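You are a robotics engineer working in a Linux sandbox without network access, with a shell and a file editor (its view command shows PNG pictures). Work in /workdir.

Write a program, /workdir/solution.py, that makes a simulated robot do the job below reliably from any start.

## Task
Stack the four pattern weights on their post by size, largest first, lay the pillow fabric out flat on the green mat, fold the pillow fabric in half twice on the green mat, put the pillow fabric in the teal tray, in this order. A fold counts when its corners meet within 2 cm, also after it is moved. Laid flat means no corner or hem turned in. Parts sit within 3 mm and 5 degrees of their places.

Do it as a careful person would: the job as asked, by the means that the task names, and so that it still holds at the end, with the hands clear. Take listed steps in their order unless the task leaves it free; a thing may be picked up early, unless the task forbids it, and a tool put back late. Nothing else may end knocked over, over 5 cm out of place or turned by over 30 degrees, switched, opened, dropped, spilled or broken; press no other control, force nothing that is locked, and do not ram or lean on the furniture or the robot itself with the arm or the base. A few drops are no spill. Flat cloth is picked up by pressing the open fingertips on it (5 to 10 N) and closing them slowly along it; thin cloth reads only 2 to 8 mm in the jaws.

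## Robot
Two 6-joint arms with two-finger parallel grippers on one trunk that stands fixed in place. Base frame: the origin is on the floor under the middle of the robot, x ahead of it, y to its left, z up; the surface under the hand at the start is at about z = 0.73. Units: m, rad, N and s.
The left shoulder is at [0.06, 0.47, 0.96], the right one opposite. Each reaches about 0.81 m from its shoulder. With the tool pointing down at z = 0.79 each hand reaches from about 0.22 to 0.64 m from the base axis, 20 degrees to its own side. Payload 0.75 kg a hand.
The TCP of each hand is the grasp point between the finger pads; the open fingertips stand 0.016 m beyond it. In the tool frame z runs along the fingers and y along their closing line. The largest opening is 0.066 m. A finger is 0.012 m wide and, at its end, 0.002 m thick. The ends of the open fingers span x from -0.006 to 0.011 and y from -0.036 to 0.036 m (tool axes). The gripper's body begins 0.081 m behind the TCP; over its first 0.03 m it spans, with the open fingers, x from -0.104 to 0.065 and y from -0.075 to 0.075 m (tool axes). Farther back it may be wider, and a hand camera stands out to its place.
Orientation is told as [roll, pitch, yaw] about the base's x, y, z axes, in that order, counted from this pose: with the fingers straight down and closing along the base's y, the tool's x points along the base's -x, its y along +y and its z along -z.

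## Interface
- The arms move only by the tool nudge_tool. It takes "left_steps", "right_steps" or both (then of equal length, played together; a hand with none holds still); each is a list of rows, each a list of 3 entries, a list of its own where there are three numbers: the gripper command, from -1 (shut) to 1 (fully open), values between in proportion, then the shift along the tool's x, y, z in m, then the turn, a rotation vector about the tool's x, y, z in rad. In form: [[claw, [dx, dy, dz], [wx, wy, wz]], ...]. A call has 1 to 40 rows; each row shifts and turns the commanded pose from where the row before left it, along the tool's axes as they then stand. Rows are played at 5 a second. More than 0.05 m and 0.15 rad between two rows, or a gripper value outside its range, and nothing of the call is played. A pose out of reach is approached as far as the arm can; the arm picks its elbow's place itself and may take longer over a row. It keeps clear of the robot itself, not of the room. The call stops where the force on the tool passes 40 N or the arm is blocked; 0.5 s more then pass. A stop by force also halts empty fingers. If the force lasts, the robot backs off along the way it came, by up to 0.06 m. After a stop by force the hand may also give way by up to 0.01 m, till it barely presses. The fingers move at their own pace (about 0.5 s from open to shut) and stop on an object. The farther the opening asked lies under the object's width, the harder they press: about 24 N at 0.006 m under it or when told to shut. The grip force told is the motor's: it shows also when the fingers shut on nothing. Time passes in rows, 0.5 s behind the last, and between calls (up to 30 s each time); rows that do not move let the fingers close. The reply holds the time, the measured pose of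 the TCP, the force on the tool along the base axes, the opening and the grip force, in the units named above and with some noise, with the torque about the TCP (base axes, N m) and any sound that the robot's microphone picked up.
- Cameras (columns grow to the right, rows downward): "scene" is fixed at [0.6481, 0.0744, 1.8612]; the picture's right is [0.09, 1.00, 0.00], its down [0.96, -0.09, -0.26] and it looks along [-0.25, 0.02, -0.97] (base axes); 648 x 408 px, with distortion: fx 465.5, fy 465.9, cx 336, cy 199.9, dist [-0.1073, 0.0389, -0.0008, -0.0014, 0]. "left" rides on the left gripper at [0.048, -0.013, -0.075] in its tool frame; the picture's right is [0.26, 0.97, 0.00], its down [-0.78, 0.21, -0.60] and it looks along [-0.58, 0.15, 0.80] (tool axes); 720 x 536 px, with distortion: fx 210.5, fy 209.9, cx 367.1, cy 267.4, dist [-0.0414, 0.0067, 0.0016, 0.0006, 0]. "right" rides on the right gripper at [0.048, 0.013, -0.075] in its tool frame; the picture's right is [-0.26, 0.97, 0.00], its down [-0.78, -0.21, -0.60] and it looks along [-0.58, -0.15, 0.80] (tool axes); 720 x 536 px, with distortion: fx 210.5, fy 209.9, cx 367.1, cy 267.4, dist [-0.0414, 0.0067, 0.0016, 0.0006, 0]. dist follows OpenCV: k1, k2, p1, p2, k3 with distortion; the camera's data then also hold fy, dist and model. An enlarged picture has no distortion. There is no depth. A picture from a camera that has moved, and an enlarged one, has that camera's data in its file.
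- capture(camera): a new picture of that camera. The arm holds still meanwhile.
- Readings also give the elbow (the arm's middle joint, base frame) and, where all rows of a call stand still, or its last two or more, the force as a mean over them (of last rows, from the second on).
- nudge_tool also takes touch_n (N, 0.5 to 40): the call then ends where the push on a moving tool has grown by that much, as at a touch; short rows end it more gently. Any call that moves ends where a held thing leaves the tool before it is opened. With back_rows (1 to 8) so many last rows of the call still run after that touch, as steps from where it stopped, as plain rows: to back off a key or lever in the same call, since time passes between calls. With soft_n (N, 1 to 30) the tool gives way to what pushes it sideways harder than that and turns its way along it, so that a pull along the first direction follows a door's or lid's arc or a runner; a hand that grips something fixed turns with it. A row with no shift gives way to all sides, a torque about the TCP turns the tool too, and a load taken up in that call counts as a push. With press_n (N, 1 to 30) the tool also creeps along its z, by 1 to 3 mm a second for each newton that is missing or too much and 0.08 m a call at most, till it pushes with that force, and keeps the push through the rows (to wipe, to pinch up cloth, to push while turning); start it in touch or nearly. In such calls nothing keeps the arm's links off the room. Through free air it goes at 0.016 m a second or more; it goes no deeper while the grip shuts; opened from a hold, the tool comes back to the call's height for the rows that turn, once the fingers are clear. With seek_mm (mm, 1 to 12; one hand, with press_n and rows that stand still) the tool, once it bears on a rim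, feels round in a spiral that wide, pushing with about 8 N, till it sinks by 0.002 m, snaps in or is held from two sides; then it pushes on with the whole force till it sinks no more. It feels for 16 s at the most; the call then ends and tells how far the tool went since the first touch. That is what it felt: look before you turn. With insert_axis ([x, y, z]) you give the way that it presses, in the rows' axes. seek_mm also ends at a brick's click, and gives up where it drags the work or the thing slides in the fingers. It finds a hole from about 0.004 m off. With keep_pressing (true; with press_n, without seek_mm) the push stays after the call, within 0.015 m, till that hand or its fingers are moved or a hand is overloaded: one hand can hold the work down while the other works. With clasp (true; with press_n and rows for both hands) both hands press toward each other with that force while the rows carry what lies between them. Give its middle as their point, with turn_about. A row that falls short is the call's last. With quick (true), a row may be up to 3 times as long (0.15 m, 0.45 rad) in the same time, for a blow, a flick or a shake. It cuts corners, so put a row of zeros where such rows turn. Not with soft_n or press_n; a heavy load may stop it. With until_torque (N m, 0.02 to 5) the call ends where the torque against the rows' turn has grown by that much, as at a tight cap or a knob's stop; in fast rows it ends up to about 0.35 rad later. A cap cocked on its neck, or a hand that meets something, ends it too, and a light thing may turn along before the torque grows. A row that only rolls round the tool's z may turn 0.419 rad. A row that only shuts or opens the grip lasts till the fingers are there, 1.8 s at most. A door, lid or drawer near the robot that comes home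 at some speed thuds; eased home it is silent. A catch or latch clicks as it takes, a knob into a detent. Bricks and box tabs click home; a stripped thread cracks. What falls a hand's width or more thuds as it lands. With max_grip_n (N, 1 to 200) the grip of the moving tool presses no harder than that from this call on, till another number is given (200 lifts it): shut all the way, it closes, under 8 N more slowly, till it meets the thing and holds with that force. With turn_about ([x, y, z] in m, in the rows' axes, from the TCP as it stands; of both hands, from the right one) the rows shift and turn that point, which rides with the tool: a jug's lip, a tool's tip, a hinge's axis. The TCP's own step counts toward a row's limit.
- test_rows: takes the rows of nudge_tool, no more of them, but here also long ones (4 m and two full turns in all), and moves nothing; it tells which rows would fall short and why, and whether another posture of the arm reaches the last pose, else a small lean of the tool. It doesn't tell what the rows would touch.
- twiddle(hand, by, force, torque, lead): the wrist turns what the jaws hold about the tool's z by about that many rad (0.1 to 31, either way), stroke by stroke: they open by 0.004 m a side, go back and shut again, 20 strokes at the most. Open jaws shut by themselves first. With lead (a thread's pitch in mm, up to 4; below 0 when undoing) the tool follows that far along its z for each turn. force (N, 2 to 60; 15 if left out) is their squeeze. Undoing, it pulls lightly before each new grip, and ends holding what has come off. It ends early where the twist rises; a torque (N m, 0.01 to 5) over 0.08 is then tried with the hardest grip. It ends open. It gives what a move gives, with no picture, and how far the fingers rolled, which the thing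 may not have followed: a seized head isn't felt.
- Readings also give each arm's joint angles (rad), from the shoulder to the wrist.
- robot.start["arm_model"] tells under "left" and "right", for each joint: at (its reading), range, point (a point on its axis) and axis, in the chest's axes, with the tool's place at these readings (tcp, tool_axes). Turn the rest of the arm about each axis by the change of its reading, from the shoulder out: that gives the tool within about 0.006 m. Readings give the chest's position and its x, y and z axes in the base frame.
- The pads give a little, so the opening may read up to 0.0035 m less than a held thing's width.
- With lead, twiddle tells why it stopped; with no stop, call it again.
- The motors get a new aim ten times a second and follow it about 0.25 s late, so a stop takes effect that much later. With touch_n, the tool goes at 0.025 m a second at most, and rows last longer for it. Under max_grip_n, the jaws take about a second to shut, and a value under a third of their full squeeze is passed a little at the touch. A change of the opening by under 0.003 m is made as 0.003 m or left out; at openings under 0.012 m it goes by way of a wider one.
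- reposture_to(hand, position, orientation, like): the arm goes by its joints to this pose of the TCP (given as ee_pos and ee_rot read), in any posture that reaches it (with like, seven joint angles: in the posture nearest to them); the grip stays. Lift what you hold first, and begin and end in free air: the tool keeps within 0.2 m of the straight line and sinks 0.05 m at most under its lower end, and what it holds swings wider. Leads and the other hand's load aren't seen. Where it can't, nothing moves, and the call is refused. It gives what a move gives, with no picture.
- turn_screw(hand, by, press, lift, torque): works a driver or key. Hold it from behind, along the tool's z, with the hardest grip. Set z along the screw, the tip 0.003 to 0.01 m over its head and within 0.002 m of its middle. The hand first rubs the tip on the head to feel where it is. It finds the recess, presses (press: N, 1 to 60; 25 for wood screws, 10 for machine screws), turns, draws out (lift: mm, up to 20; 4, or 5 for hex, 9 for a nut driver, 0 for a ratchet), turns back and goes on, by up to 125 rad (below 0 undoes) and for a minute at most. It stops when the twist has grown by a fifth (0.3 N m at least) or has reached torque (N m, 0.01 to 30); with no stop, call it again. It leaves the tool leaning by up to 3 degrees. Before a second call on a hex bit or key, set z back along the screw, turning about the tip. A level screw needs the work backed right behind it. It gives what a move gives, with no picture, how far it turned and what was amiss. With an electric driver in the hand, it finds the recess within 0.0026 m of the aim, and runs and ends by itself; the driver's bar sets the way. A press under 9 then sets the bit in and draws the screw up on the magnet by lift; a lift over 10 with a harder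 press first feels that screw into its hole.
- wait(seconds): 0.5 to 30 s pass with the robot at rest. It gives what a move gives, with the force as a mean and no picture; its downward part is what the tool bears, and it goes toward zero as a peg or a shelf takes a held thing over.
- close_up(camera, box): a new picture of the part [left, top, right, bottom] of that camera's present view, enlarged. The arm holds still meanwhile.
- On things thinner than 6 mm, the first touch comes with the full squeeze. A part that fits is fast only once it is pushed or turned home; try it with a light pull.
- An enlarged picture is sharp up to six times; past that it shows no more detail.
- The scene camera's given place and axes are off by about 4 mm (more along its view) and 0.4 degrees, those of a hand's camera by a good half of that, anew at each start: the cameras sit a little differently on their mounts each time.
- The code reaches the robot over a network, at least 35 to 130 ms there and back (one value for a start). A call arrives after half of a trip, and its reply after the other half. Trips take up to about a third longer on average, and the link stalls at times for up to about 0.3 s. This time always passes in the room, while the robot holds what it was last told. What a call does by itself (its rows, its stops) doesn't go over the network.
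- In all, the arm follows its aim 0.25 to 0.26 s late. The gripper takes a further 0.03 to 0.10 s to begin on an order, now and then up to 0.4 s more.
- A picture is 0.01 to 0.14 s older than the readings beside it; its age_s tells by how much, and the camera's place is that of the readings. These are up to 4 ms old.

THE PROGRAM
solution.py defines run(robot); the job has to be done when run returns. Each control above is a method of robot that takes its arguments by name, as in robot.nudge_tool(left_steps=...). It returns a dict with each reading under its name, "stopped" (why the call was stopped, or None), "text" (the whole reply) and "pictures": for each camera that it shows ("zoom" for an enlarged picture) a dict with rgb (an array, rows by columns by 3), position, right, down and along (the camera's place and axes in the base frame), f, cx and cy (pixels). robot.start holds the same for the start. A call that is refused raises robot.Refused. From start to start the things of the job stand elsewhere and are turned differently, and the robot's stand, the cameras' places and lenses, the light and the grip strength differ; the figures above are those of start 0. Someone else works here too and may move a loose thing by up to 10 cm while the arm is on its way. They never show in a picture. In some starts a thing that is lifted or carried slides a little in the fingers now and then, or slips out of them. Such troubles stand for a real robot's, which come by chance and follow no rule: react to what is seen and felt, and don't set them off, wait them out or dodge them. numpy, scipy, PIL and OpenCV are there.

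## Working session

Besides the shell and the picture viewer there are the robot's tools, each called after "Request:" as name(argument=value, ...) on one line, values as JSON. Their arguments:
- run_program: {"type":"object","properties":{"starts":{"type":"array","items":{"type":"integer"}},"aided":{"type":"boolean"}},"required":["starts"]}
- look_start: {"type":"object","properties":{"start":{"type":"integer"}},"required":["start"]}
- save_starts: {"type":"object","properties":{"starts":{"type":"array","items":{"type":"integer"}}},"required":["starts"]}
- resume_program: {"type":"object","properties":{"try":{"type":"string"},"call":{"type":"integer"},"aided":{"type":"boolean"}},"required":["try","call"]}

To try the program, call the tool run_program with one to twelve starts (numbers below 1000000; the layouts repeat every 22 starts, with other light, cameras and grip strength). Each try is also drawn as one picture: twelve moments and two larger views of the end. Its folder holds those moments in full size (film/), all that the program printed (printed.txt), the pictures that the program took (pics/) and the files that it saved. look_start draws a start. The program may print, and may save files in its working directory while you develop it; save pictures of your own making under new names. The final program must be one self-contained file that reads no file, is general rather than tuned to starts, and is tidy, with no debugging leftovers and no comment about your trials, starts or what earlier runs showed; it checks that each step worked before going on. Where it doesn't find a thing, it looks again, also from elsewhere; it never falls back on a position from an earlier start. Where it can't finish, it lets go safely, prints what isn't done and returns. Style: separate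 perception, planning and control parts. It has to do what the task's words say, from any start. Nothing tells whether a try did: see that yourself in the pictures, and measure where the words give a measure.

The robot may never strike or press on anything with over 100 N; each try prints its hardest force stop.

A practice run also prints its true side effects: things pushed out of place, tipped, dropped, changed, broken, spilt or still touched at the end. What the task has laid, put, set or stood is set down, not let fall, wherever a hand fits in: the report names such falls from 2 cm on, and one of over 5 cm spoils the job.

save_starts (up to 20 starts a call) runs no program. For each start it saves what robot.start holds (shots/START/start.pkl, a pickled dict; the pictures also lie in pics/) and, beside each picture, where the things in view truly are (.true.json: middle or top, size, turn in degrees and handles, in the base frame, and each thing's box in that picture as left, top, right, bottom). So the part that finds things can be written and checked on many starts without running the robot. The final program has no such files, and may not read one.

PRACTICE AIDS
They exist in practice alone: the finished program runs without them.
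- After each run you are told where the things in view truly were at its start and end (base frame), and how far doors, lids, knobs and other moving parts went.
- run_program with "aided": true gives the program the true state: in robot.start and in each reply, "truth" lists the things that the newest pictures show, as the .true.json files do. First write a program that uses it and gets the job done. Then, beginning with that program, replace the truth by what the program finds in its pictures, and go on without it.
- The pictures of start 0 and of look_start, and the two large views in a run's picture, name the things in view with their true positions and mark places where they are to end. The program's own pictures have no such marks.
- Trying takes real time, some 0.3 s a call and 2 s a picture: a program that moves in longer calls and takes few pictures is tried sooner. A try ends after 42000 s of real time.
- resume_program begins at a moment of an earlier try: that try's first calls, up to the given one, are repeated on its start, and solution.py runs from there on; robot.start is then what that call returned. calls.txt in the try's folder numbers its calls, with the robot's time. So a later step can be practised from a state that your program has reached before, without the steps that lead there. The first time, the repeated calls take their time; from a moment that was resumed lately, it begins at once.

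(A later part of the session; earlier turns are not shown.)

```bash
cd /workdir && cat src/20_fabric_view.py src/65_weights.py src/38_weight_plan.py
```

```text
def orange_coloured(rgb):
    hue, saturation, _ = hue_saturation_value(rgb)
    return (hue > 5) & (hue < 28) & (saturation > 0.4) & (tint(rgb) > 0.13)


def print_of(rgb):
    """The print's figure: high on its lavender leaves, low on its orange ground."""
    light = np.log(np.float32(rgb) + 12)
    return cv2.GaussianBlur(light[..., 2] - light[..., 0], (0, 0), 1.5)


def printed(top):
    """Where a map shows the orange and lavender print."""
    _, saturation, value = hue_saturation_value(top.rgb)
    tints, orange = tint(top.rgb), orange_coloured(top.rgb)
    if top.area(orange) < 2e-4:
        return np.zeros_like(orange)
    bright = value > 0.4 * np.median(value[orange])
    mask = (tints > np.median(tints[orange]) - 0.27) & (bright | (saturation > 0.35))
    mask &= cv2.dilate(np.uint8(orange & bright), top.disc(0.036)) > 0
    return top.opened(top.closed(mask, 0.003), 0.003)


def fabric_patches(top):
    """The parts of a map that show the print, largest first."""
    return top.patches(printed(top), 4e-4)


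def mirror_line(view, place, across):
    """How far the fabric's middle line passes from a place, in a direction across it; None if it does not show.

    The print is mirrored about that line."""
    top = TopView(view, place, 0.09, 0.001, 0.002)
    figure, shown = print_of(top.rgb), cv2.erode(np.uint8(printed(top)), top.disc(0.004))
    layers, matches = np.dstack([figure, shown]), []
    for slant in np.linspace(-0.16, 0.16, 9):
        axes = heading(bearing(across) + slant + np.array([0, np.pi / 2]))
        strip = top.sample(place[:2] + 0.001 * np.moveaxis(np.mgrid[-60:61, -50:51:2], 0, -1) @ axes, layers)
        for offset in range(-25, 26):
            ahead, behind = strip[63 + offset:96 + offset], strip[25 + offset:58 + offset][::-1]
            both = ahead[..., 1] * behind[..., 1] > 0.99
            if both.sum() > 250:
                matches.append((np.corrcoef(ahead[both, 0], behind[both, 0])[0, 1], offset, slant))
    score, offset, slant = max(matches, default=(0, 0, 0))
    log('NOTE axis', round(score, 2), offset, round(slant, 2))  #dev
    return 0.001 * offset if score > 0.6 else None


Tip = namedtuple("Tip", "place inward angle")


def hem_corners(right, left, way):
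    """The corners at the ends of a far (1) or a near (-1) hem, by the hand on their side."""
    across = unit(left - right)
    return {hand: Tip(place, unit(way * leftward(across) - SIDE[hand] * across), np.pi / 2)
            for hand, place in (("right", right), ("left", left))}


class Silhouette:
    """The fabric's outline on the table."""

    SPACING = 0.002
    HEMS = {-1: (0, 3), 1: (1, 2)}  # the near and the far one, as lines from a right corner to a left one
    DIAGONALS = ((0, 2), (1, 3))
    OPEN_CORNER = 0.026  # the most bluntness that an open corner shows

    def __init__(self, top, patch):
        self.top = top
        self.area = top.area(patch)
        self.middle = top.places[patch].mean(0)
        rim = ndimage.gaussian_filter1d(top.outline(patch), 1.5, axis=0, mode="wrap")
        run = np.r_[0, np.cumsum(length(np.diff(rim, axis=0)))]
        self.rim = np.stack([np.interp(np.arange(0, run[-1], self.SPACING), run, part) for part in rim.T], -1)
        self.box = Rectangle.around(self.rim)

    def depth(self, place):
        """How far a place lies inside the outline; negative outside."""
        return cv2.pointPolygonTest(np.float32(self.rim), (float(place[0]), float(place[1])), True)

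    def stretch(self, place, distance):
        """The rim from a place on for some way: anticlockwise, or back if the distance is negative."""
        steps = np.arange(int(abs(distance) / self.SPACING) + 1) * int(np.sign(distance))
        return self.rim[(np.argmin(length(self.rim - place)) + steps) % len(self.rim)]

    def tip_at(self, place):
        ahead, behind = (unit(self.stretch(place, way)[-1] - place) for way in (0.045, -0.045))
        angle = (bearing(behind) - bearing(ahead)) % (2 * np.pi)
        return Tip(place, heading(bearing(ahead) + angle / 2), angle)

    def tip_toward(self, direction):
        return self.tip_at(self.rim[np.argmax(self.rim @ direction)])

    def tips(self):
        """The outline's pointed places, anticlockwise."""
        angles = np.array([self.tip_at(place).angle for place in self.rim])
        sharpest = angles == ndimage.minimum_filter1d(angles, 31, mode="wrap")
        return [self.tip_at(place) for place in self.rim[sharpest & (angles < 2.3)]]

    def corners(self):
        """The four outermost tips: near right, far right, far left, near left."""
        return [self.tip_toward(outward) for outward in self.box.diagonals]

    def nearest(self, place):
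        return self.rim[np.argmin(length(self.rim - place[:2]))]

    def rim_toward(self, direction):
        """Where a line from the middle leaves the outline."""
        return self.rim[np.argmax(unit(self.rim - self.middle) @ direction)]

    def hem(self, way):
        """The corners of the far (1) or the near (-1) hem, by the hand on their side."""
        return hem_corners(*(self.corners()[index].place for index in self.HEMS[way]), way)

    def bluntness(self, place, outward):
        """How broad a corner's very end is: a corner that is turned in or under ends in a straight edge."""
        end = self.rim[length(self.rim - place) < 0.05] - place
        ways = heading(bearing(outward) + np.linspace(-0.2, 0.2, 5))
        return max(np.ptp(end[end @ way > (end @ way).max() - 0.003] @ leftward(way)) for way in ways)

    def corner_print(self, index):
        """The print in a corner by the millimetre, from 4 mm inside its hems on; rows run along the long one."""
        hems = [self.stretch(self.corners()[index].place, way * (-1) ** index)[12:] for way in (-0.07, 0.07)]
        axes = np.array([unit(hem[-1] - hem[0]) for hem in hems])
        normals = leftward(axes.T).T
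        meeting = np.linalg.lstsq(normals, np.sum(normals * np.mean(hems, axis=1), axis=1), rcond=None)[0]
        return print_of(self.top.sample(meeting + 0.001 * np.moveaxis(np.mgrid[4:50, 4:50], 0, -1) @ axes))

    def open_corners(self):
        """Which corners lie open. The print is mirrored, so an open corner shows the same figure as another."""
        prints = [self.corner_print(index) for index in range(4)]
        likeness = [max(cv2.matchTemplate(other, own[3:-3, 3:-3], cv2.TM_CCOEFF_NORMED).max()
                        for other in prints if other is not own) for own in prints]
        bluntness = [self.bluntness(corner.place, outward) for corner, outward in zip(self.corners(), self.box.diagonals)]
        return (np.array(likeness) > 0.55) & (np.array(bluntness) < self.OPEN_CORNER)

    def shortfall(self, line):
        """By how much two corners lie nearer to each other than on the flat fabric."""
        flat, corners = Rectangle(self.middle, FABRIC_SIZE, 0.0).corners, self.corners()
        return length(flat[line[0]] - flat[line[1]]) - length(corners[line[0]].place - corners[line[1]].place)

    def worst_shortfall(self):
        return max(self.shortfall((index - 1, index)) for index in range(4))

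    def disorder(self, way):
        """Zero for a far (1) or near (-1) hem that lies at full length with open corners, and more the worse it lies."""
        line = self.HEMS[way]
        return 0.03 * np.sum(~self.open_corners()[list(line)]) + max(self.shortfall(line) - 0.02, 0)

    def deepest_dent(self):
        """How far the rim falls back behind the straight lines from corner to corner."""
        places = np.array([corner.place for corner in self.corners()])
        return max(-self.depth(place) for place in np.linspace(places, np.roll(places, 1, axis=0), 30).reshape(-1, 2))

    def is_spread(self):
        return self.area > 0.09 and min(map(self.shortfall, self.HEMS.values())) < 0.075

    def is_flat(self):
        return (self.area > 0.972 * FABRIC_SIZE.prod() and self.open_corners().all() and self.deepest_dent() < 0.017
                and self.worst_shortfall() < 0.02)


def tip_near(view, tip, spread=0.022):
    """A tip of the fabric as a closer picture shows it; as it was, if it is not to be seen."""
    top = TopView(view, tip.place, 0.13, 0.001, 0.002)
    for patch in fabric_patches(top)[:1]:
        rim = Silhouette(top, patch).rim
        near = rim[length(rim - tip.place) < spread]
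        if len(near):
            return tip._replace(place=near[np.argmin(near @ tip.inward)])
    return tip


def lower_layers_end(view, strip):
    """The side on which the lower layer stands out at the end of a strip that lies with its hems on the far side."""
    ends = [corner.place for corner in strip.hem(1).values()]
    shift = mirror_line(view, np.mean(ends, axis=0) - 0.04 * strip.box.axes[:, 0], strip.box.axes[:, 1])
    return "left" if (shift or 0.0) < 0 else "right"


def fabric_extent(view):
    """A rectangle around the fabric, wherever it is on the table; None if it is not to be seen."""
    top = TopView(view, WORK_AREA.middle, 0.75, 0.002, 0.02)
    patches = [patch for patch in fabric_patches(top)
               if top.area(patch) > 0.004 and WORK_AREA.depth(top.places[patch].mean(0)) > 0]
    return Rectangle.around(top.outline(patches[0])) if patches else None


# The lowest point of hanging fabric, and the bearing along which the fabric lies flat just above it.
HangingTip = namedtuple("HangingTip", "point plane")


def hanging_tip(views, region, heights):
    """The lowest tip of fabric that hangs over a region, between two heights, as all the pictures
    allow it; None if none hangs there."""
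    step = 0.003
    local = np.array(list(product(*(np.arange(-half, half + step / 2, step) for half in region.size / 2))))
    points = np.array([above(region.place(local), height) for height in np.arange(*heights, step)])
    masks = [cv2.erode(cv2.dilate(255 * np.uint8(orange_coloured(view.rgb)), np.ones((13, 13))), np.ones((9, 9)))
             for view in views]
    filled = np.all([view.sample(points, mask) > 127 for view, mask in zip(views, masks)], axis=0)
    levels = np.nonzero(filled.any(1))[0]
    levels = max(np.split(levels, 1 + np.nonzero(np.diff(levels) * step > 0.025)[0]), key=len)
    if len(levels) * step < 0.015:
        return None
    lowest, body = points[levels[0]][filled[levels[0]]][0], points[filled]
    end = body[(length(body - lowest) < 0.05) & (body[:, 2] < lowest[2] + 0.023), :2]
    middle = body[length(body - lowest) < 0.025, :2].mean(0)
    sights = np.array([bearing(middle - view.pose.point[:2]) for view in views])
    widths = np.ptp(end @ leftward(heading(sights).T), axis=0)
    planes = np.linspace(0, np.pi, 36, endpoint=False)
    misfit = length(0.004 + 0.044 * np.abs(np.sin(planes[:, None] - sights)) - widths)
    return HangingTip(np.r_[middle, lowest[2]], planes[np.argmin(misfit)])


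def survey(rig, table):
    """Find the post, the trays and the basket, or see where they have got to."""
    for _ in range(3):
        view = rig.scene_view()
        table.see_post(view)
        guesses = {name: (vessel.outline.middle, 0.12) for name, vessel in table.vessels.items()}
        if len(guesses) < len(VESSELS):
            fabric = fabric_extent(view)
            guesses = {"teal tray": (teal_patch(view), 0.08), "basket": (fabric and fabric.middle, 0.08),
                       "weight tray": (table.post, 0.35)}
        for name, (near, spread) in guesses.items():
            if near is not None:
                table.see_vessel(view, name, near, spread)
        if table.post is not None and len(table.vessels) == len(VESSELS):
            return
    raise StepFailed("the post, the trays and the basket are not all to be seen")


def seek_weight(rig, table, diameter):
    """Find a weight with the scene camera: first in its tray, then in ever wider rings around it."""
    park(rig, ["right"])
    survey(rig, table)
    tray = table.vessels["weight tray"].outline
    for near in [tray.middle] + [tray.middle + radius * heading(angle) for radius in (0.2, 0.4)
                                 for angle in np.arange(-1.6, 1.7, 0.16 / radius)]:
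        view = rig.scene_view(above(Rectangle(near, np.full(2, 0.3), 0.0).corners))
        if diameter in [size for size in WEIGHT_DIAMETERS if size <= diameter and table.see_weight(view, size, near, 0.14)]:
            return
    raise StepFailed("a pattern weight is not to be seen")


def take_weight(rig, table, diameter):
    """Grip a weight after a close look at it; tells the pose of the grip, or None if there was none."""
    arm, opening = rig.arms["right"], min(diameter + 0.014, FULL_OPENING)
    for _ in range(3):
        expected, pose = table.weights[diameter], plan_weight_grasp(arm, table, diameter, opening)
        travel(rig, {"right": pose}, opening)
        rig.move({"right": raised(pose, 0.075)}, rest=1)
        view = rig.hand_view("right")
        if not table.see_weight(view, diameter, expected, 0.12):
            return None
        if length(table.weights[diameter] - expected) < 0.012:
            break
    pose = plan_weight_grasp(arm, table, diameter, opening)
    rig.steer("right", raised(pose, 0.02), 0.15)
    where(rig, 'right')  #dev
    rig.steer("right", pose)
    where(rig, 'right'); log('grasp', pose.point)  #dev
    rig.set_jaws({"right": 0.0})
    where(rig, 'right')  #dev
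    rig.move({"right": raised(pose, 0.02)}, speed=0.05)
    if abs(rig.opening("right") - diameter + 0.001) > 0.004:
        let_go(rig, ["right"], opening)
        return None
    return pose


def sight_post(rig, table, diameter):
    """From beside the post, see where it stands and how the weight sits in the hand.

    Tells the way from the weight's hole to the fingertips; None if either is not to be seen."""
    arm = rig.arms["right"]
    for _ in range(3):
        aside = leftward(arm.outward(table.post))
        aside *= np.copysign(0.105, (rig.goal("right").point[:2] - table.post) @ aside)
        travel(rig, {"right": Pose(above(table.post + aside), plan_threading(arm, table.post))}, rest=1)
        view, tip = rig.hand_view("right"), rig.tip("right").point
        hole, score = max((find_weight(view, diameter, tip, 0.02, tip[2] - TABLE_Z - under, 0.0003)
                           for under in WEIGHT_UNDER_TIPS + np.arange(-0.002, 0.0071, 0.001)), key=lambda fit: fit[1])
        log('hole', hole - tip[:2], score, off_truth(diameter, hole), [round(find_weight(view, diameter, tip, 0.02, tip[2] - TABLE_Z - u, 0.0003)[1], 2) for u in np.arange(0.001, 0.009, 0.001)], tip[2])  #dev
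        if not rig.holds("right") or score < 0.4:
            return None
        expected, seen = table.post, find_post(view, table.post, 0.13)
        if seen is None:
            park(rig, ["right"])
            survey(rig, table)
            continue
        table.post = seen
        if length(seen - expected) < 0.012:
            return tip[:2] - hole
    return None


def thread_weight(rig, table, diameter, seat):
    """Slide the held weight down the post to its seat; False if it does not go on."""
    offset = sight_post(rig, table, diameter)
    if offset is None:
        return False
    pose = Pose(above(table.post + offset, WEIGHT_UNDER_TIPS), rig.goal("right").axes)

    def lower_to(height, speed=0.05):
        rig.steer("right", raised(pose, height), speed)
        log('lower', (1000 * (rig.tip('right').point - raised(pose, height).point)).round(1), rig.reading['right_wrist_force'])  #dev
        return rig.holds("right") and rig.tip("right").point[2] - raised(pose, height).point[2] < 0.0035

    lower_to(POST_HEIGHT + 0.022, 0.15)
    for gap in (0.013, 0.007, 0.003):
        lower_to(POST_HEIGHT + gap)
    if not all(lower_to(height) for height in np.linspace(POST_HEIGHT - 0.006, seat + 0.001, 4)):
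        return False
    seen = find_post(rig.hand_view("right"), table.post, 0.02, least_score=0.2)
    return seen is not None and length(seen - table.post) < 0.008


def is_stacked(rig, table, diameter, seat):
    """Look down on the post for a weight at its seat."""
    travel(rig, {"right": Pose(above(table.post), plan_threading(rig.arms["right"], table.post))}, FULL_OPENING, rest=1)
    view = rig.hand_view("right")
    post = find_post(view, table.post, 0.13)
    if post is None:
        return False
    table.post = post
    middle, score = find_disc(view, post, 0.01, [diameter], seat + WEIGHT_THICKNESS, 0.0005)
    log('NOTE', f'stack {1000 * length(middle - post):.1f} {score:.2f}')  #dev
    return score > 0.5 and length(middle - post) < 0.003


def stack_weight(rig, table, diameter, seat):
    opening = min(diameter + 0.012, FULL_OPENING)
    for attempt in range(6):
        if attempt or diameter not in table.weights:
            seek_weight(rig, table, diameter)
        grasp = take_weight(rig, table, diameter)
        if grasp is None:
            continue
        if not thread_weight(rig, table, diameter, seat) and rig.holds("right"):
            log('NOTE back')  #dev
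            travel(rig, {"right": grasp})
            rig.move({"right": raised(grasp, 0.002)}, speed=0.1)
        let_go(rig, ["right"], opening)
        if is_stacked(rig, table, diameter, seat):
            return
    raise StepFailed("a pattern weight does not go on the post")


def stack_weights(rig, table):
    for level, diameter in enumerate(WEIGHT_DIAMETERS):
        stack_weight(rig, table, diameter, POST_BASE_HEIGHT + level * WEIGHT_THICKNESS)


def plan_threading(arm, post):
    """The hand's axes for sliding a weight down the post."""
    pose, cost = hand_pose(arm, above(post + 0.015 * arm.outward(post), POST_BASE_HEIGHT), level=True)
    if cost > 10:
        raise StepFailed("the post is out of reach")
    return pose.axes


def plan_weight_grasp(arm, table, diameter, opening):
    """The pose that takes a weight, leaning as it will at the post, with the fingers clear of its neighbours."""
    place = table.weights[diameter]
    point = above(place, table.floor_at(place) + WEIGHT_UNDER_TIPS)
    at_post = plan_threading(arm, table.post)
    fingers = np.array([(x, side * (opening / 2 + 0.006), 0) for x in (-0.009, 0, 0.009) for side in (-1, 1)])
    inside = table.vessels.get(table.vessel_at(place))

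    def cost(twist):
        axes = turn(twist * UP) @ at_post
        gaps = [length((point + fingers @ axes.T)[:, :2] - middle).min() - other / 2
                for other, middle in table.weights.items() if other < diameter]
        gaps.append(clearance(table.obstacles, point + hand_shape(opening) @ axes.T, inside).min())
        return 0.001 * abs(twist) - min(0.008, *gaps) + max(arm.overreach(point, axes), 0)

    return Pose(point, turn(min(np.arange(-1.7, 1.7, 0.1), key=cost) * UP) @ at_post)
```

```bash
cd /workdir && cat mk.py v.sh ed.py; cat e38.py; cat e67.py; cat tmp/nf.sh; cat tmp/nt.sh; ls
```

```text
#!/usr/bin/env python3
"""mk.py [experiment.py [run call]] : build solution.py"""
import sys, glob, pickle, base64, zlib, re
src=''.join(open(f).read() for f in sorted(glob.glob('/workdir/src/*.py')))
open('/workdir/core.py','w').write(src+'\ndef log(*a): pass\ndef off_truth(*a): pass\ndef top_error(*a): pass\n')
if len(sys.argv)==1:
    out=''.join(l for l in src.splitlines(True) if not l.rstrip().endswith('#dev')).rstrip()+'\n'
else:
    out=src.replace('def run(robot)','def real_run(robot)')+open('/workdir/dev.py').read()+''.join(open(f).read() for f in sys.argv[1].split(','))
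    if len(sys.argv)>2:
        D=[]
        for arg in sys.argv[2:]:
            r,n=arg.split(':'); d=pickle.load(open(f'/workdir/runs/{r}/state.pkl','rb')); n=int(n)
            d['state']=d.pop('states')[n]; d['n']=n; d['name']=r; D.append(d)
        out+='\nSTATE=%r\n'%base64.b64encode(zlib.compress(pickle.dumps(D)))
open('/workdir/solution.py','w').write(out); compile(out,'solution.py','exec')
#!/bin/bash
# v.sh experiment 'variant' run:call...
e=$1; echo "V=$2" > tmp/v.py; shift; shift; ./mk.py $e,tmp/v.py "$@"
def sub(path,*pairs):
    path='/workdir/'+path; s=open(path).read()
    for a,b in zip(pairs[::2],pairs[1::2]):
        assert s.count(a)==1,(path,s.count(a),a); s=s.replace(a,b)
    open(path,'w').write(s)
def redef(path,name,new=''):
    """replace a top-level def/class (or a method, when name starts with 4 spaces)"""
    import re
    path='/workdir/'+path; s=open(path).read(); ind=name[:len(name)-len(name.lstrip())]; name=name.strip()
    m=re.search(rf'^{ind}(def|class) {name}\b.*?(?=^ {{0,{len(ind)}}}\S|\Z)',s,re.S|re.M); assert m,name
    new=new.strip('\n'); tail=m.group(0)[len(m.group(0).rstrip('\n')):]
    open(path,'w').write(s[:m.start()]+(new+tail if new else '')+s[m.end():])
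def main(robot):
    rig=Rig(robot); table=Table(calibrate(rig)); KEEP.update(limit=V.get('limit',300),again=V.get('again',0),seed=V.get('seed',0)); CHOICES.update(V.get('choices',{})); P.update(V.get('P',{}))
    try:
        if V.get('weights'):
            park(rig); survey(rig,table); stack_weights(rig,table); Q=np.array(Spy.truth['weight post']['centre'])
            log('NOTE W',[ss(1000*(np.array(Spy.truth[n+' pattern weight']['centre'])-[*Q[:2],0.73])) for n in ('large','medium','small','tiny')])
        put_fabric_away(rig,table,[]); log('NOTE DONE',round(Spy.t))
    except StepFailed as e: log('NOTE FAILED',e)
def s1(rig,table,seen): seen,KEEP['side']=turn_strip(rig,table,seen); return seen
STAGES=[fold_lengthwise,s1,lambda r,t,s:fold_crosswise(r,t,s,KEEP['side']),turn_packet,put_in_tray]
def main(robot):
    rig,table=resumed(robot); P.update(V.get('P',{})); log('NOTE',str(V).replace("'",'').replace(' ','')); seen=look_afresh(rig,table); KEEP.update(V.get('keep',{}))
    for k in range(V.get('from',0),V.get('to',5)):
        seen=STAGES[k](rig,table,seen); log('NOTE at',Spy.n)
#!/bin/bash
# fold-related notes only
for d in /workdir/runs/$1_start*; do echo "== ${d##*/}"; awk '/NOTE FLAT/{on=1} on||/MISHAP|FAILED|STOP.*force|Trace/{print} /MISHAP/{on=0}' $d/log.txt | grep -E "NOTE|PINCH|STOP|Trace|Error" | grep -vE "left the tool|NOTE P |NOTE P$" | sed -E 's/^\[([0-9]+) [0-9]+s [0-9]+r\] */\1 /; s/NOTE //; s/stopped in row [0-9]+ //; s/; the commanded.*//; s/PINCHED (.)[a-z]+ 0.00/P\1/; s/the force on the tool passed its limit at/F/; s/\(the readings.*//; s/^[0-9]+ (size|P[lr]|axis|near|end|\[|in )/\1/' | cut -c1-110 | tr '\n' '|'; echo; done
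#!/bin/bash
for d in /workdir/runs/$1_start*; do echo "== ${d##*/}"; grep -E "NOTE|PINCH|STOP|GAPS|Trace|Error$2" $d/log.txt | sed -E 's/^\[([0-9]+) [0-9]+s [0-9]+r\] */\1 /; s/NOTE //; s/stopped in row [0-9]+ //; s/; the commanded.*//; s/the held thing left the tool/LT/; s/PINCHED (.)[a-z]+ /P\1/' | cut -c1-150 | tr '\n' '|'; echo; done
cam.py
core.py
cors.py
dev.py
e1.py
e10.py
e11.py
e12.py
e13.py
e14.py
e15.py
e16.py
e17.py
e18.py
e19.py
e2.py
e20.py
e21.py
e22.py
e23.py
e24.py
e25.py
e26.py
e27.py
e28.py
e29.py
e3.py
e30.py
e31.py
e32.py
e33.py
e34.py
e35.py
e36.py
e37.py
e38.py
e39.py
e4.py
e40.py
e41.py
e42.py
e43.py
e44.py
e45.py
e46.py
e47.py
e48.py
e49.py
e5.py
e50.py
e51.py
e52.py
e53.py
e54.py
e55.py
e56.py
e57.py
e58.py
e59.py
e6.py
e60.py
e61.py
e62.py
e63.py
e64.py
e65.py
e66.py
e67.py
e68.py
e69.py
e7.py
e70.py
e71.py
e72.py
e8.py
e9.py
ed.py
fitm.py
kin.py
ld.py
mk.py
mont.py
pick.py
pics
reg.py
runs
shots
solution.py
src
start0
summ.py
tmp
tops.py
v.sh
xb.py
xf.py
xlib.py
```

```bash
cd /workdir && cat dev.py; cat ld.py; cat tmp/pk.py; cat tmp/t3.py; cat tmp/hv.py
```

```text
# ---------------------------------------------------------------- development hooks
import pickle, time, base64, zlib, traceback
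np.set_printoptions(precision=4, suppress=True, linewidth=220)
_LOG = open('log.txt', 'w'); _VIEWS = []; _T0 = time.time()
def log(*a): print(f'[{Spy.n} {Spy.t:.0f}s {time.time()-_T0:.0f}r]', *a, file=_LOG, flush=True)
class Spy:
    n = 0; t = 0.; truth = {}; rig = None; states = {}
    def __init__(s, robot): s._r = robot; s.start = robot.start; s.Refused = robot.Refused; Spy.truth = {t['name']: t for t in robot.start.get('truth', [])}
    def __getattr__(s, name):
        def call(**kw):
            Spy.n += 1
            r = getattr(s._r, name)(**kw); Spy.t = r.get('t', Spy.t)
            Spy.truth.update({t['name']: t for t in r.get('truth', [])})
            extra = [l for l in r['text'].split('\n') if not l.startswith(('t:', 'left_', 'right_', 'chest', 'left joints', 'right joints', 'taken', 'stops so far')) and 'of its own' not in l]
            if extra: log('   >>', name, extra)
            if Spy.rig is not None:
                d = {k: v for k, v in Spy.rig.__dict__.items() if k in ('command', 'aim', 'lead', 'jaws', 'reading', 'adrift')}
                if 't' in r: d['reading'] = r
                d['reading'] = {k: v for k, v in d['reading'].items() if k not in ('pictures', 'truth', 'text', 'arm_model')}
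                d['command'] = {h: tuple(p) for h, p in d['command'].items()}
                Spy.states[Spy.n] = pickle.dumps(d)
            return r
        return call
def _spy_view(name):
    plain = getattr(Rig, name)
    def f(self, *a, **k):
        v = plain(self, *a, **k)
        _VIEWS.append(dict(n=Spy.n, kind=name, hand=a[0] if a and isinstance(a[0], str) else None, pose=tuple(v.pose), focal=v.focal, centre=v.centre, distortion=v.distortion,
                           png=cv2.imencode('.jpg', v.rgb, [cv2.IMWRITE_JPEG_QUALITY, 96, cv2.IMWRITE_JPEG_SAMPLING_FACTOR, cv2.IMWRITE_JPEG_SAMPLING_FACTOR_444])[1], tips={h: tuple(self.tip(h)) for h in HANDS}, opening={h: self.opening(h) for h in HANDS}, truth=dict(Spy.truth)))
        return v
    setattr(Rig, name, f)
_spy_view('hand_view'); _spy_view('scene_view')
_plain_init = Rig.__init__
def _init(self, robot): _plain_init(self, robot); Spy.rig = self
Rig.__init__ = _init
def where(rig, *hands):
    for h in hands or HANDS:
        t, g = rig.tip(h), rig.goal(h)
        log('  ', h, t.point, 'err', (1000 * (t.point - g.point)).round(1), np.degrees(turn_vector(t.axes @ g.axes.T)).round(1), 'F', rig.reading[h + '_wrist_force'], 'o', rig.opening(h), 'q', rig.angles(h).round(2))
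def fab():
    f = Spy.truth.get('pillow fabric')
    if f: log('   fabric', f['own_corners'], 'open', f['lies_open'], 'top', f['top_z'], {k: v for k, v in f.items() if k not in ('name', 'corners', 'own_corners', 'lies_open', 'top_z', 'centre')}); return np.array(f['own_corners'])
def off_truth(name, p):
    name = {0.058: 'large', 0.05: 'medium', 0.042: 'small', 0.034: 'tiny'}[name] + ' pattern weight' if not isinstance(name, str) else {'basket': 'remnant basket', 'weight tray': 'pattern weight tray'}.get(name, name)
    if name in Spy.truth and 'off' in KEEP: return 'off', (1000 * (p - KEEP['off'][:2] - Spy.truth[name]['centre'][:2])).round(1).tolist(), Spy.truth[name]['centre'][2]
KEEP = {}
def restore(robot):
    D = pickle.loads(zlib.decompress(base64.b64decode(STATE)))
    key = lambda r: np.r_[r['t'], r['left_ee_pos'], r['right_ee_pos']]
    d = min(D, key=lambda d: np.abs(key(pickle.loads(d['state'])['reading']) - key(robot.start)).sum()); Spy.which = D.index(d) if 0 else [x is d for x in D].index(True)
    log('resumed', d['name'], d['n'], key(pickle.loads(d['state'])['reading']) - key(robot.start))
    real = robot.start; robot.start = d['start']
    for p in robot.start['pictures'].values(): p['rgb'] = np.zeros(p['rgb'], np.uint8)
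    rig = Rig(robot); rig.__dict__.update(pickle.loads(d['state'])); rig.command = {h: Pose(*p) for h, p in rig.command.items()}
    for h in HANDS: rig.arms[h].errors = d['errors'][h]
    rig.gains = d.get('gains', rig.gains)
    rig.scene.pose = Pose(*d['scene']); Spy.n = d['n']; KEEP.update(d['keep'])
    return rig, Rectangle(*KEEP['mat'])
def run(robot):
    spy = Spy(robot)
    try: main(spy)
    except BaseException: log(traceback.format_exc()); print(traceback.format_exc()[-600:])
    rig = Spy.rig; st = dict(spy.start); st['pictures'] = {c: {**p, 'rgb': p['rgb'].shape} for c, p in st['pictures'].items()}
    pickle.dump(dict(start=st, states=Spy.states, errors={h: rig.arms[h].errors for h in HANDS}, scene=tuple(rig.scene.pose), gains=rig.gains, keep=KEEP), open('state.pkl', 'wb'))
    pickle.dump(_VIEWS, open('views.pkl', 'wb')); log('end')
FOCALS=[465,328,323,335,377,316,358,452,301,287,336,358,420,373,321,294,409,330,454,510,494,323]
def variant(rig, starts):
    return int(np.argmin([abs(FOCALS[s] + 0.5 - rig.scene.focal[0]) for s in starts]))
def true_obstacles():
    out = []; off = KEEP['off'][:2]
    for name, size, h in (('teal tray', None, 0.04), ('remnant basket', None, 0.06), ('pattern weight tray', None, 0.012), ('weight post', 0.088, 0.012), ('weight post', 0.05, 0.084)):
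        t = Spy.truth.get(name)
        if t: out.append(Obstacle(Rectangle.around(Rectangle(np.array(t['centre'][:2]) + off, np.array([size, size] if size else t['size'][:2]), 0 if size else np.radians(t['yaw'])).corners), h))
        else: log('no truth of', name)
    return out
def gaps():
    if not Spy.truth: return
    C = np.array(Spy.truth['pillow fabric']['own_corners']); D = 1000 * length(C[:, None] - C[None]); log('   GAPS', [int(D[a, b]) for a, b in ((0, 1), (1, 2), (2, 3), (3, 0), (0, 2), (1, 3))])

def held_corners(rig):
    if not Spy.truth: return ''
    C=np.array(Spy.truth['pillow fabric']['own_corners'])+KEEP['off']
    return ' '.join(f"{h[0]}{np.argmin(d)}:{1000*d.min():.0f}" for h in HANDS for d in [length(C-rig.tip(h).point)])
def tip_error(rig,h,tip):
    if not Spy.truth: return tip
    C=np.array(Spy.truth['pillow fabric']['own_corners'])+KEEP['off']; k=np.argmin(C[:,2]); top=rig.tip(OTHER[h]).point
    return str((1000*(top[2]-C[:,2])).round().astype(int).tolist()).replace(' ','')+('None' if tip is None else str((1000*(tip-C[k])@turn(bearing(rig.arms[h].outward(top))*UP)).round().astype(int).tolist()).replace(' ',''))
def which_corner(tip):
    if not Spy.truth: return ''
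    d=length(TC()-tip.place); return f'c{np.argmin(d)}:{1000*d.min():.0f}'
def TC(): return np.array(Spy.truth['pillow fabric']['own_corners'])[:,:2]+KEEP['off'][:2]
def cg(tag=''):
    if not Spy.truth: return
    C=np.array(Spy.truth['pillow fabric']['own_corners']); C=1000*(C-[0,0,.73]); D=length(C[:,None]-C[None])
    if D.max()>200: out=pairs()
    else: out=[int(D.max())]+(C-[*C[:,:2].mean(0),0]).round().astype(int).tolist()
    log('NOTE',tag+str(out).replace(' ',''))
def mark():
    if Spy.truth: C=np.array(Spy.truth['pillow fabric']['own_corners']); k=sorted(np.argsort(C[:,2])[:2],key=lambda i:C[i,1]); KEEP['mark']=(k,C[k,:2])
def moved():
    if Spy.truth: k,B=KEEP['mark']; log('NOTE mv'+str((1000*(np.array(Spy.truth['pillow fabric']['own_corners'])[k,:2]-B)).round().astype(int).tolist()).replace(' ',''))
def top_error(place):
    if not Spy.truth: return ''
    C=np.array(Spy.truth['pillow fabric']['own_corners'])+KEEP['off']; k=np.argmax(C[:,2]-(length(C[:,:2]-place)>0.06))
    return str((1000*(place-C[k,:2])).round().astype(int).tolist()).replace(' ','')
def resumed(robot):
    rig,mat=restore(robot); table=Table(mat); view=rig.scene_view()
    for name,t in (('teal tray','teal tray'),('basket','remnant basket'),('weight tray','pattern weight tray')):
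        table.see_vessel(view,name,np.array(Spy.truth[t]['centre'][:2]) if t in Spy.truth else np.array([.65,.33]),0.1)
    survey(rig,table); return rig,table
def polar(tag):
    f=Spy.truth['pillow fabric']; C=1000*np.array(f['own_corners']); m=C[:,:2].mean(0); r=unit(m-1000*np.array(f['centre'][:2]))
    P=(C[:,:2]-m)@np.array([r,leftward(r)]).T; s=lambda v:str(v.round().astype(int).tolist()).replace(' ','')
    log('NOTE',tag,int(length(C[:,None]-C[None]).max()),'r'+s(P[:,0]),'t'+s(P[:,1]),'z'+s(C[:,2]-730))
def modes(tag):
    if not Spy.truth: return
    f=Spy.truth['pillow fabric']; C=1000*np.array(f['own_corners']); m=C[:,:2].mean(0); r=unit(m-1000*np.array(f['centre'][:2]))
    P=(C[:,:2]-m)@np.array([r,leftward(r)*KEEP.get('tsign',1)]).T; s=lambda v:str(v.round().astype(int).tolist()).replace(' ','')
    M=np.array([[1,-1,-1,1],[-1,-1,1,1],[1,-1,1,-1]])/2   # half c0c3 - c1c2, inner - outer, skew
    log('NOTE',tag,int(length(C[:,None]-C[None]).max()),'r'+s(M@P[:,0])+'t'+s(M@P[:,1])+'z%d'%(C[:,2].max()-730))
def TC3(): return 1000*np.array(Spy.truth['pillow fabric']['own_corners'])
def ss(v): return str(np.round(v).astype(int).tolist()).replace(' ','')
def pairs(): C=TC3(); return ss(C[0]-C[1])+ss(C[3]-C[2])
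P=dict(b1=0.002,t1=0.,bl=0.002,br=0.002,inset=0.025,lean=0.5,swing=0)
CHOICES={}
def draw(rig):
    rng=KEEP.setdefault('rng',np.random.default_rng(int(rig.scene.focal[0]*100)+KEEP.get('seed',0)))
    for k,v in CHOICES.items(): P[k]=v[rng.integers(len(v))]
    log('NOTE P',' '.join(f'{k}={P[k]}' for k in CHOICES))
def swing_test(rig,fold):
    g={h:rig.goal(h) for h in HANDS}
    if P['swing'] and fold is FIRST_FOLD and g['left'].point[2]>0.85:
        cg('pre'); rig.move({h:[raised(shifted(g[h],[d,0]),0.02) for d in [0,-0.092]*4] for h in HANDS},speed=0.24,rest=4); rig.move(g,speed=0.1,rest=3)
def true_slant():
    if not Spy.truth: return ''
    d=TC()[1]-TC()[3]; return np.sign(d[0]*d[1])
def halves():
    C=TC3(); j=int(np.argsort(length(C-C[0]))[1]); KEEP['H']=np.array([1 if i in (0,j) else -1 for i in range(4)]); KEEP['L']=np.array([1 if i in (0,4-j) else -1 for i in range(4)])
    KEEP['L']*=1 if KEEP['L']@C[:,2]>0 else -1
def md(tag,r):
    """modes along r (from the crease to the ends) and t (from the first crease to the hems): half, outer-inner, skew"""
    C=TC3(); r=unit(np.array(r,float)); t=leftward(r); t=t*np.sign(t@(C[:,:2].mean(0)-1000*np.array(Spy.truth['pillow fabric']['centre'][:2])))
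    H=KEEP['H']*(1 if KEEP['H']@C[:,2]>0 else -1); M=np.array([H,KEEP['L'],[1,-1,1,-1]])/2
    log('NOTE',tag,int(length(C[:,None]-C[None]).max()),'r'+ss(M@C[:,:2]@r)+'t'+ss(M@C[:,:2]@t)+'z'+ss(C[:,2]-730))
def two(tag):
    if not Spy.truth: return
    C=TC3(); j=np.argsort(length(C-C[0]))[1]; k,l=[i for i in (1,2,3) if i!=j]; log('NOTE',tag,f'0-{j}'+ss(C[0]-C[j])+f'{k}-{l}'+ss(C[k]-C[l]))

def relate():
    if not Spy.truth: return
    C=TC3(); k=np.argsort(C[:,0]); mv=sorted(k[:2],key=lambda i:C[i,2]); low=mv[0]; st=sorted(k[2:],key=lambda i:abs(i-low)==2)
    KEEP['rel']=[(st[1],st[0]),(mv[1],st[0]),(mv[0],st[0])]; log('NOTE near',ss(C[mv[0]]-C[mv[1]]))
def shot(rig,h):
    if not Spy.truth: return
    rig.hand_view(h); C=TC3(); log('NOTE',*[ss(C[a]-C[b]) for a,b in KEEP['rel'][1:]])
import os; os.environ['OMP_NUM_THREADS']='1'
import pickle, glob, json, sys, time
from core import *
from PIL import Image
np.set_printoptions(precision=4,suppress=True,linewidth=220)
def views(run):
    out=[]
    for d in pickle.load(open(f'/workdir/runs/{run}/views.pkl','rb')):
        v=View.__new__(View); v.__dict__.update(d); v.rgb=cv2.imdecode(d['png'],1); v.pose=Pose(*d['pose']); v.tips={h:Pose(*p) for h,p in d['tips'].items()}; v.run=run; out.append(v)
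    return out
def state(run): return pickle.load(open(f'/workdir/runs/{run}/state.pkl','rb'))
def runs(pat): return sorted([os.path.basename(r) for r in glob.glob('/workdir/runs/'+pat) if os.path.exists(r+'/views.pkl')],key=lambda r:(r.split('_')[0],int(r.split('start')[1].split('_')[0])))
def start(i): return pickle.load(open(f'/workdir/shots/{i}/start.pkl','rb'))
def sheet(ims,cols,w=None,out='/workdir/tmp/a.png',labels=None):
    ims=[np.uint8(i*255) if i.dtype==bool else i for i in ims]
    ims=[np.ascontiguousarray(np.dstack([i]*3) if i.ndim==2 else i) for i in ims]
    if w: ims=[cv2.resize(i,(w,int(i.shape[0]*w/i.shape[1])),interpolation=cv2.INTER_AREA if w<i.shape[1] else cv2.INTER_CUBIC) for i in ims]
    H=max(i.shape[0] for i in ims); W=max(i.shape[1] for i in ims); M=np.zeros((H*((len(ims)+cols-1)//cols),W*cols,3),np.uint8)
    for k,i in enumerate(ims):
        i=i.copy()
        if labels:
            for c,t in (((0,0,0),3),((255,255,0),1)): cv2.putText(i,str(labels[k]),(3,14),0,0.45,c,t,cv2.LINE_AA)
        M[H*(k//cols):H*(k//cols)+i.shape[0],W*(k%cols):W*(k%cols)+i.shape[1]]=i
    Image.fromarray(M).save(out)
def truth(i):
    out={}
    for p in glob.glob(f'/workdir/shots/{i}/pics/*true.json'):
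        T=json.load(open(p)); T=[v for v in T.values() if isinstance(v,list)][0]; out.update({t['name']:t for t in T})
    return out
def rig0(i):
    class R: pass
    r=R(); r.start=start(i); return Rig(r)
import sys; sys.path.insert(0,'/workdir')
from ld import *
# pk.py cols R run:start:n ...  top views about the mean of the true corners
ims=[];lab=[]; cols=int(sys.argv[1]); R=float(sys.argv[2]); w=1920//cols
for a in sys.argv[3:]:
    rr,s,ns=a.split(':'); r=os.path.basename((glob.glob(f'/workdir/runs/{rr}_start{s}')+glob.glob(f'/workdir/runs/{rr}_start{s}_*'))[0]); K=state(r)['keep']
    for v in views(r):
        if v.n in map(int,ns.split(',')):
            C=np.array(v.truth['pillow fabric']['own_corners'])+K['off']; mid=C.mean(0)[:2]+np.array(eval(os.environ.get('D','(0,0)')))
            t=TopView(v,mid,R,2*R/(w-1),0.002); im=t.rgb.copy()
            for k,c in enumerate(C):
                q=tuple(int(x) for x in ((hit_level(v.pose.point,(c-v.pose.point)[None],0.002)[0]-t.origin)/t.step)[::-1]); cv2.circle(im,q,2,(0,0,255),-1); cv2.putText(im,f'{k}',(q[0]+3,q[1]-2),0,0.45,(0,255,255),1,cv2.LINE_AA)
            ims.append(im); lab.append(f'{s}:{v.n} f{v.focal[0]:.0f}')
sheet(ims,cols,labels=lab)
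import sys; sys.path.insert(0,'/workdir')
from ld import *
# t3.py NNN cols width start:first-last ...  (zoom top views only)
ims=[];lab=[]; w=int(sys.argv[3]); reach=float(os.environ.get('R',0.3))
for a in sys.argv[4:]:
    s,rg=a.split(':'); a,b=map(int,rg.split('-')); r=f'{sys.argv[1]}_start{s}'; mat=Rectangle(*state(r)['keep']['mat'])
    for v in views(r):
        if v.kind=='scene_view' and v.focal[0]>560 and a<=v.n<=b:
            t=TopView(v,mat.middle,reach,2*reach/w); im=t.rgb.copy(); f=v.truth.get('pillow fabric')
            if f:
                off=mat.middle-v.truth['green mat']['top'][:2]
                for k,c in enumerate(f['own_corners']):
                    c=np.array(c)+np.r_[off,0]; p=hit_level(v.pose.point,(c-v.pose.point)[None])[0]
                    q=tuple(int(x) for x in ((p-t.origin)/t.step)[::-1]); cv2.circle(im,q,3,(0,0,255),-1); cv2.putText(im,f'{k}:{1000*(c[2]-.73):.0f}',(q[0]+4,q[1]),0,0.45,(0,255,255),1,cv2.LINE_AA)
            ims.append(im[int(w*.1):int(w*.9)]); lab.append(f'{s}:{v.n}')
sheet(ims,int(sys.argv[2]),labels=lab)
import sys; sys.path.insert(0,'/workdir')
from ld import *
# hv.py NNN cols start:a-b,...  hand views (upright crop) and zoomed scene views, with true corners
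ims=[];lab=[]; cols=int(sys.argv[2]); w=1920//cols; R=float(os.environ.get('R',0.13))
for a in sys.argv[3:]:
    *rr,s,ns=a.split(':'); sys.argv[1]=(rr or [sys.argv[1]])[0]; r=glob.glob(f'/workdir/runs/{sys.argv[1]}_start{s}')+glob.glob(f'/workdir/runs/{sys.argv[1]}_start{s}_*'); r=os.path.basename(r[0]); K=state(r)['keep']; V=views(r)
    for n in ns.split(','):
        a,b=map(int,(n.split('-')*2)[:2])
        for v in V:
            if not a<=v.n<=b or (not v.hand and (v.focal[0]<560 or os.environ.get("H"))): continue
            f=v.truth.get('pillow fabric'); C=np.array(f['own_corners'])+K['off'] if f else []
            if v.hand:
                im=v.rgb.copy(); Q=[np.ravel(v.pixels(c)) for c in C]
                if np.any(v.distortion): im=im[40:340,170:570]; Q=[q-[170,40] for q in Q]
                Q=[(np.array(im.shape[1::-1])-1-q)*w/im.shape[1] for q in Q]; im=cv2.resize(im[::-1,::-1],(w,w*im.shape[0]//im.shape[1]),interpolation=cv2.INTER_CUBIC)
            else:
                mid=hit_level(v.pose.point,v.rays(np.array([v.rgb.shape[1::-1]])/2))[0]; span=min(R*2,abs(v.pose.point[2]-.73)*v.rgb.shape[0]/2/v.focal[0]*1.15)
                t=TopView(v,mid,span,2*span/w); im=t.rgb[w//8:-w//8-1,:w].copy(); Q=[((hit_level(v.pose.point,(c-v.pose.point)[None])[0]-t.origin)/t.step)[::-1]-[0,w//8] for c in C]
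            for k,(q,c) in enumerate(zip(Q,C)):
                q=tuple(int(x) for x in np.clip(q,-999,9999)); cv2.circle(im,q,2,(0,0,255),-1); cv2.putText(im,f'{k}',(q[0]+3,q[1]-2),0,0.45,(0,255,255),1,cv2.LINE_AA)
            ims.append(im); lab.append(f'{s}:{v.n} {(v.hand or " ")[0]}')
sheet(ims,cols,labels=lab)
```

```bash
cd /workdir && cat src/10_view.py | head -120; grep -n "def \|class " src/15_things.py src/30_arm.py src/35_reach.py; sed -n '/^class Table/,$p' src/15_things.py
```

```text
# ====================================================================== perception

class View:
    """A picture with the pose and the lens of its camera."""

    def __init__(self, picture, gains=1.0):
        self.rgb = np.ascontiguousarray(np.clip(np.round(np.asarray(picture["rgb"]) * gains), 0, 255), np.uint8)
        axes = np.array([picture["right"], picture["down"], picture["along"]]).T
        self.pose = Pose(np.array(picture["position"], float), turn(turn_vector(axes)))
        self.focal = np.array([picture["f"], picture.get("fy", picture["f"])], float)
        self.centre = np.array([picture["cx"], picture["cy"]], float)
        self.distortion = np.array(picture.get("dist", np.zeros(5)), float)

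    @property
    def size(self):
        return np.array(self.rgb.shape[1::-1])

    def pixels(self, points):
        """Where points show in the picture; far outside it for those out of view."""
        local = (np.asarray(points) - self.pose.point) @ self.pose.axes
        x, y = np.moveaxis(np.clip(local[..., :2] / np.maximum(local[..., 2:], 1e-4), -4, 4), -1, 0)
        k1, k2, p1, p2, k3 = self.distortion
        r = x * x + y * y
        gain = 1 + r * (k1 + r * (k2 + r * k3))
        bent = [x * gain + 2 * p1 * x * y + p2 * (r + 2 * x * x),
                y * gain + 2 * p2 * x * y + p1 * (r + 2 * y * y)]
        return self.centre + self.focal * np.stack(bent, -1)

    def rays(self, pixels):
        lens = np.array([[self.focal[0], 0, self.centre[0]], [0, self.focal[1], self.centre[1]], [0, 0, 1]])
        flat = cv2.undistortPointsIter(np.asarray(pixels, float).reshape(-1, 1, 2), lens, self.distortion,
                                       None, None, (cv2.TERM_CRITERIA_COUNT, 25, 0)).reshape(-1, 2)
        return unit(np.c_[flat, np.ones(len(flat))] @ self.pose.axes.T)

    def box_around(self, points):
        """The part of the picture that holds these points: left, top, right, bottom."""
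        pixels = self.pixels(points)
        low = np.clip(np.floor(pixels.min(0)), 0, self.size - 16)
        high = np.clip(np.ceil(pixels.max(0)), low + 16, self.size)
        return [int(value) for value in (*low, *high)]

    def sample(self, points, image=None):
        """Colours (or another image's values) at a two-way array of points; zero out of view."""
        pixels = np.float32(np.clip(self.pixels(points), -9, 9999))
        return cv2.remap(self.rgb if image is None else image, pixels[..., 0], pixels[..., 1], cv2.INTER_LINEAR)


def hit_level(origin, rays, height=0.0):
    """Where rays meet the level plane at a height over the table."""
    return origin[:2] + rays[:, :2] * ((TABLE_Z + height - origin[2]) / rays[:, 2:])


class TopView:
    """A picture redrawn as a square map of a level plane: rows run along x, columns along y."""

    def __init__(self, view, middle, reach, step, height=0.0):
        self.step = step
        self.origin = np.asarray(middle)[:2] - reach
        count = int(round(2 * reach / step)) + 1
        self.places = self.origin + step * np.moveaxis(np.mgrid[:count, :count], 0, -1)
        self.rgb = view.sample(above(self.places, height))

    def sample(self, places, image=None):
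        cells = np.float32((places - self.origin) / self.step)
        return cv2.remap(self.rgb if image is None else image, cells[..., 1], cells[..., 0], cv2.INTER_LINEAR)

    def disc(self, diameter):
        width = 2 * int(round(diameter / self.step / 2)) + 1
        return cv2.getStructuringElement(cv2.MORPH_ELLIPSE, (width, width))

    def opened(self, mask, diameter):
        return cv2.morphologyEx(np.uint8(mask), cv2.MORPH_OPEN, self.disc(diameter)) > 0

    def closed(self, mask, diameter):
        return cv2.morphologyEx(np.uint8(mask), cv2.MORPH_CLOSE, self.disc(diameter)) > 0

    def area(self, mask):
        return np.count_nonzero(mask) * self.step ** 2

    def patches(self, mask, least_area):
        """The mask's connected parts with their holes filled, largest first."""
        labels, _ = ndimage.label(mask)
        areas = np.bincount(labels.ravel())[1:] * self.step ** 2
        return [ndimage.binary_fill_holes(labels == k + 1) for k in np.argsort(-areas) if areas[k] >= least_area]

    def outline(self, mask):
        """Places along the rim of a patch, anticlockwise."""
        rims, _ = cv2.findContours(np.uint8(mask), cv2.RETR_EXTERNAL, cv2.CHAIN_APPROX_NONE)
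        return self.origin + self.step * max(rims, key=len)[:, 0, ::-1]


def hue_saturation_value(rgb):
    """Hue in degrees; saturation and value from 0 to 1."""
    return cv2.split(cv2.cvtColor(cv2.GaussianBlur(np.float32(rgb) / 255, (0, 0), 1.0), cv2.COLOR_RGB2HSV))


def tint(rgb):
    """How far colours lie from green toward magenta: about 0 for grey, and the same in light and shade."""
    light = np.log(cv2.GaussianBlur(np.float32(rgb), (0, 0), 1.0) + 12)
    return light @ np.float32([1, -2, 1])


def colour_gains(view):
    """The gains that take the warm or cold cast out of a camera's pictures, judging by the green mat."""
    rgb = TopView(view, WORK_AREA.middle, 0.2, 0.004).rgb
    green = np.float32(rgb[tint(rgb) < -0.25])
    warmth = np.median(np.log((green[:, 0] + 1) / (green[:, 2] + 1))) - MAT_WARMTH if len(green) > 100 else 0.0
    return np.exp(warmth * np.array([-0.5, 0.0, 0.5]))


def mat_coloured(rgb):
    hue, saturation, value = hue_saturation_value(rgb)
    return (hue > 100) & (hue < 175) & (saturation > 0.1) & (value > 0.14)


def wood_coloured(rgb):
    hue, saturation, value = hue_saturation_value(rgb)
    return (hue > 24) & (hue < 65) & (saturation > 0.08) & (value > 0.45)


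src/15_things.py:1:class EdgeMap(TopView):
src/15_things.py:4:    def __init__(self, view, middle, spread, size, step, height):
src/15_things.py:13:    def ignore(self, mask):
src/15_things.py:16:    def match(self, outline, normals):
src/15_things.py:30:def find_disc(view, near, spread, diameters, height, step=0.001):
src/15_things.py:37:def find_rim(view, near, spread, size, height):
src/15_things.py:46:    def best_of(yaws):
src/15_things.py:54:def teal_patch(view):
src/15_things.py:62:def find_weight(view, diameter, near, spread, foot, step=0.0007):
src/15_things.py:67:def find_post(view, near, spread, step=0.0005, least_score=0.45):
src/15_things.py:80:class Table:
src/15_things.py:83:    def __init__(self, mat):
src/15_things.py:90:    def obstacles(self):
src/15_things.py:95:    def vessel_at(self, place):
src/15_things.py:98:    def floor_at(self, place):
src/15_things.py:102:    def see_post(self, view):
src/15_things.py:107:    def see_vessel(self, view, name, near, spread=0.12):
src/15_things.py:114:    def see_weight(self, view, diameter, near, spread, step=0.0007):
src/30_arm.py:3:class ArmModel:
src/30_arm.py:13:    def __init__(self, told, chest):
src/30_arm.py:27:    def chain(self, angles):
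src/30_arm.py:37:    def read_pose(self, angles):
src/30_arm.py:40:    def tip_pose(self, angles, errors=None):
src/30_arm.py:51:    def camera_pose(self, angles, errors=None):
src/30_arm.py:57:    def calibrate(self, angles, camera):
src/30_arm.py:61:        def misfit(scaled):
src/30_arm.py:72:    def solve(self, goal, seed, forward=None, ease=0.004, bent=True):
src/30_arm.py:97:    def pressing(self, pose, seed, push):
src/30_arm.py:103:    def overreach(self, point, axes):
src/30_arm.py:112:    def within(self, place, radius):
src/30_arm.py:116:    def outward(self, place):
src/30_arm.py:120:def plan_leg(arms, angles, goals, stride):
src/30_arm.py:134:def hand_axes(facing, lean=0.0, toward=None):
src/35_reach.py:1:def hand_shape(opening):
src/35_reach.py:10:def clearance(obstacles, points, inside=None):
src/35_reach.py:19:def hand_pose(arm, point, facing=None, obstacles=(), opening=0.0, twist=0.0, level=False, inside=None, lean=(0, 0)):
src/35_reach.py:46:def reaching(arm, point, facing=None):
src/35_reach.py:51:def side_pose(arm, point, back=0.0, aside=0.0, lean=1.4):
src/35_reach.py:58:def facing_of(pose):
src/35_reach.py:63:def shifted(pose, shift):
src/35_reach.py:67:def raised(pose, height):
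class Table:
    """Where things were last seen."""

    def __init__(self, mat):
        self.mat = mat
        self.post = None
        self.weights = {}
        self.vessels = {}

    @property
    def obstacles(self):
        post = [Obstacle(Rectangle(self.post, np.full(2, width), 0.0), height)
                for width, height in ((0.95 * POST_BASE_DIAMETER, POST_BASE_HEIGHT), (0.05, POST_HEIGHT))]
        return list(self.vessels.values()) + post

    def vessel_at(self, place):
        return next((name for name, vessel in self.vessels.items() if vessel.outline.depth(place) > 0), None)

    def floor_at(self, place):
        name = self.vessel_at(place)
        return VESSELS[name].floor if name else 0.0

    def see_post(self, view):
        near, spread = (self.mat.middle, 0.55) if self.post is None else (self.post, 0.2)
        seen = find_post(view, near, spread, 0.002)
        self.post = self.post if seen is None else seen

    def see_vessel(self, view, name, near, spread=0.12):
        kind = VESSELS[name]
        rim, score = find_rim(view, near, spread, kind.rim_size, kind.height)
        log(name, rim.middle, round(score, 2), off_truth(name, rim.middle))  #dev
        if score > (0.45 if name in self.vessels else 0.33):
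            self.vessels[name] = Obstacle(rim.grown(kind.wall / 2), kind.height)

    def see_weight(self, view, diameter, near, spread, step=0.0007):
        """Look for a loose weight, in its tray or on the table."""
        middle, score = find_weight(view, diameter, near, spread, self.floor_at(near), step)
        middle, score = find_weight(view, diameter, middle, 0.015, self.floor_at(middle), step)
        log('weight', diameter, middle, round(score, 2), off_truth(diameter, middle))  #dev
        if score > 0.66:
            self.weights[diameter] = middle
        return score > 0.66
```

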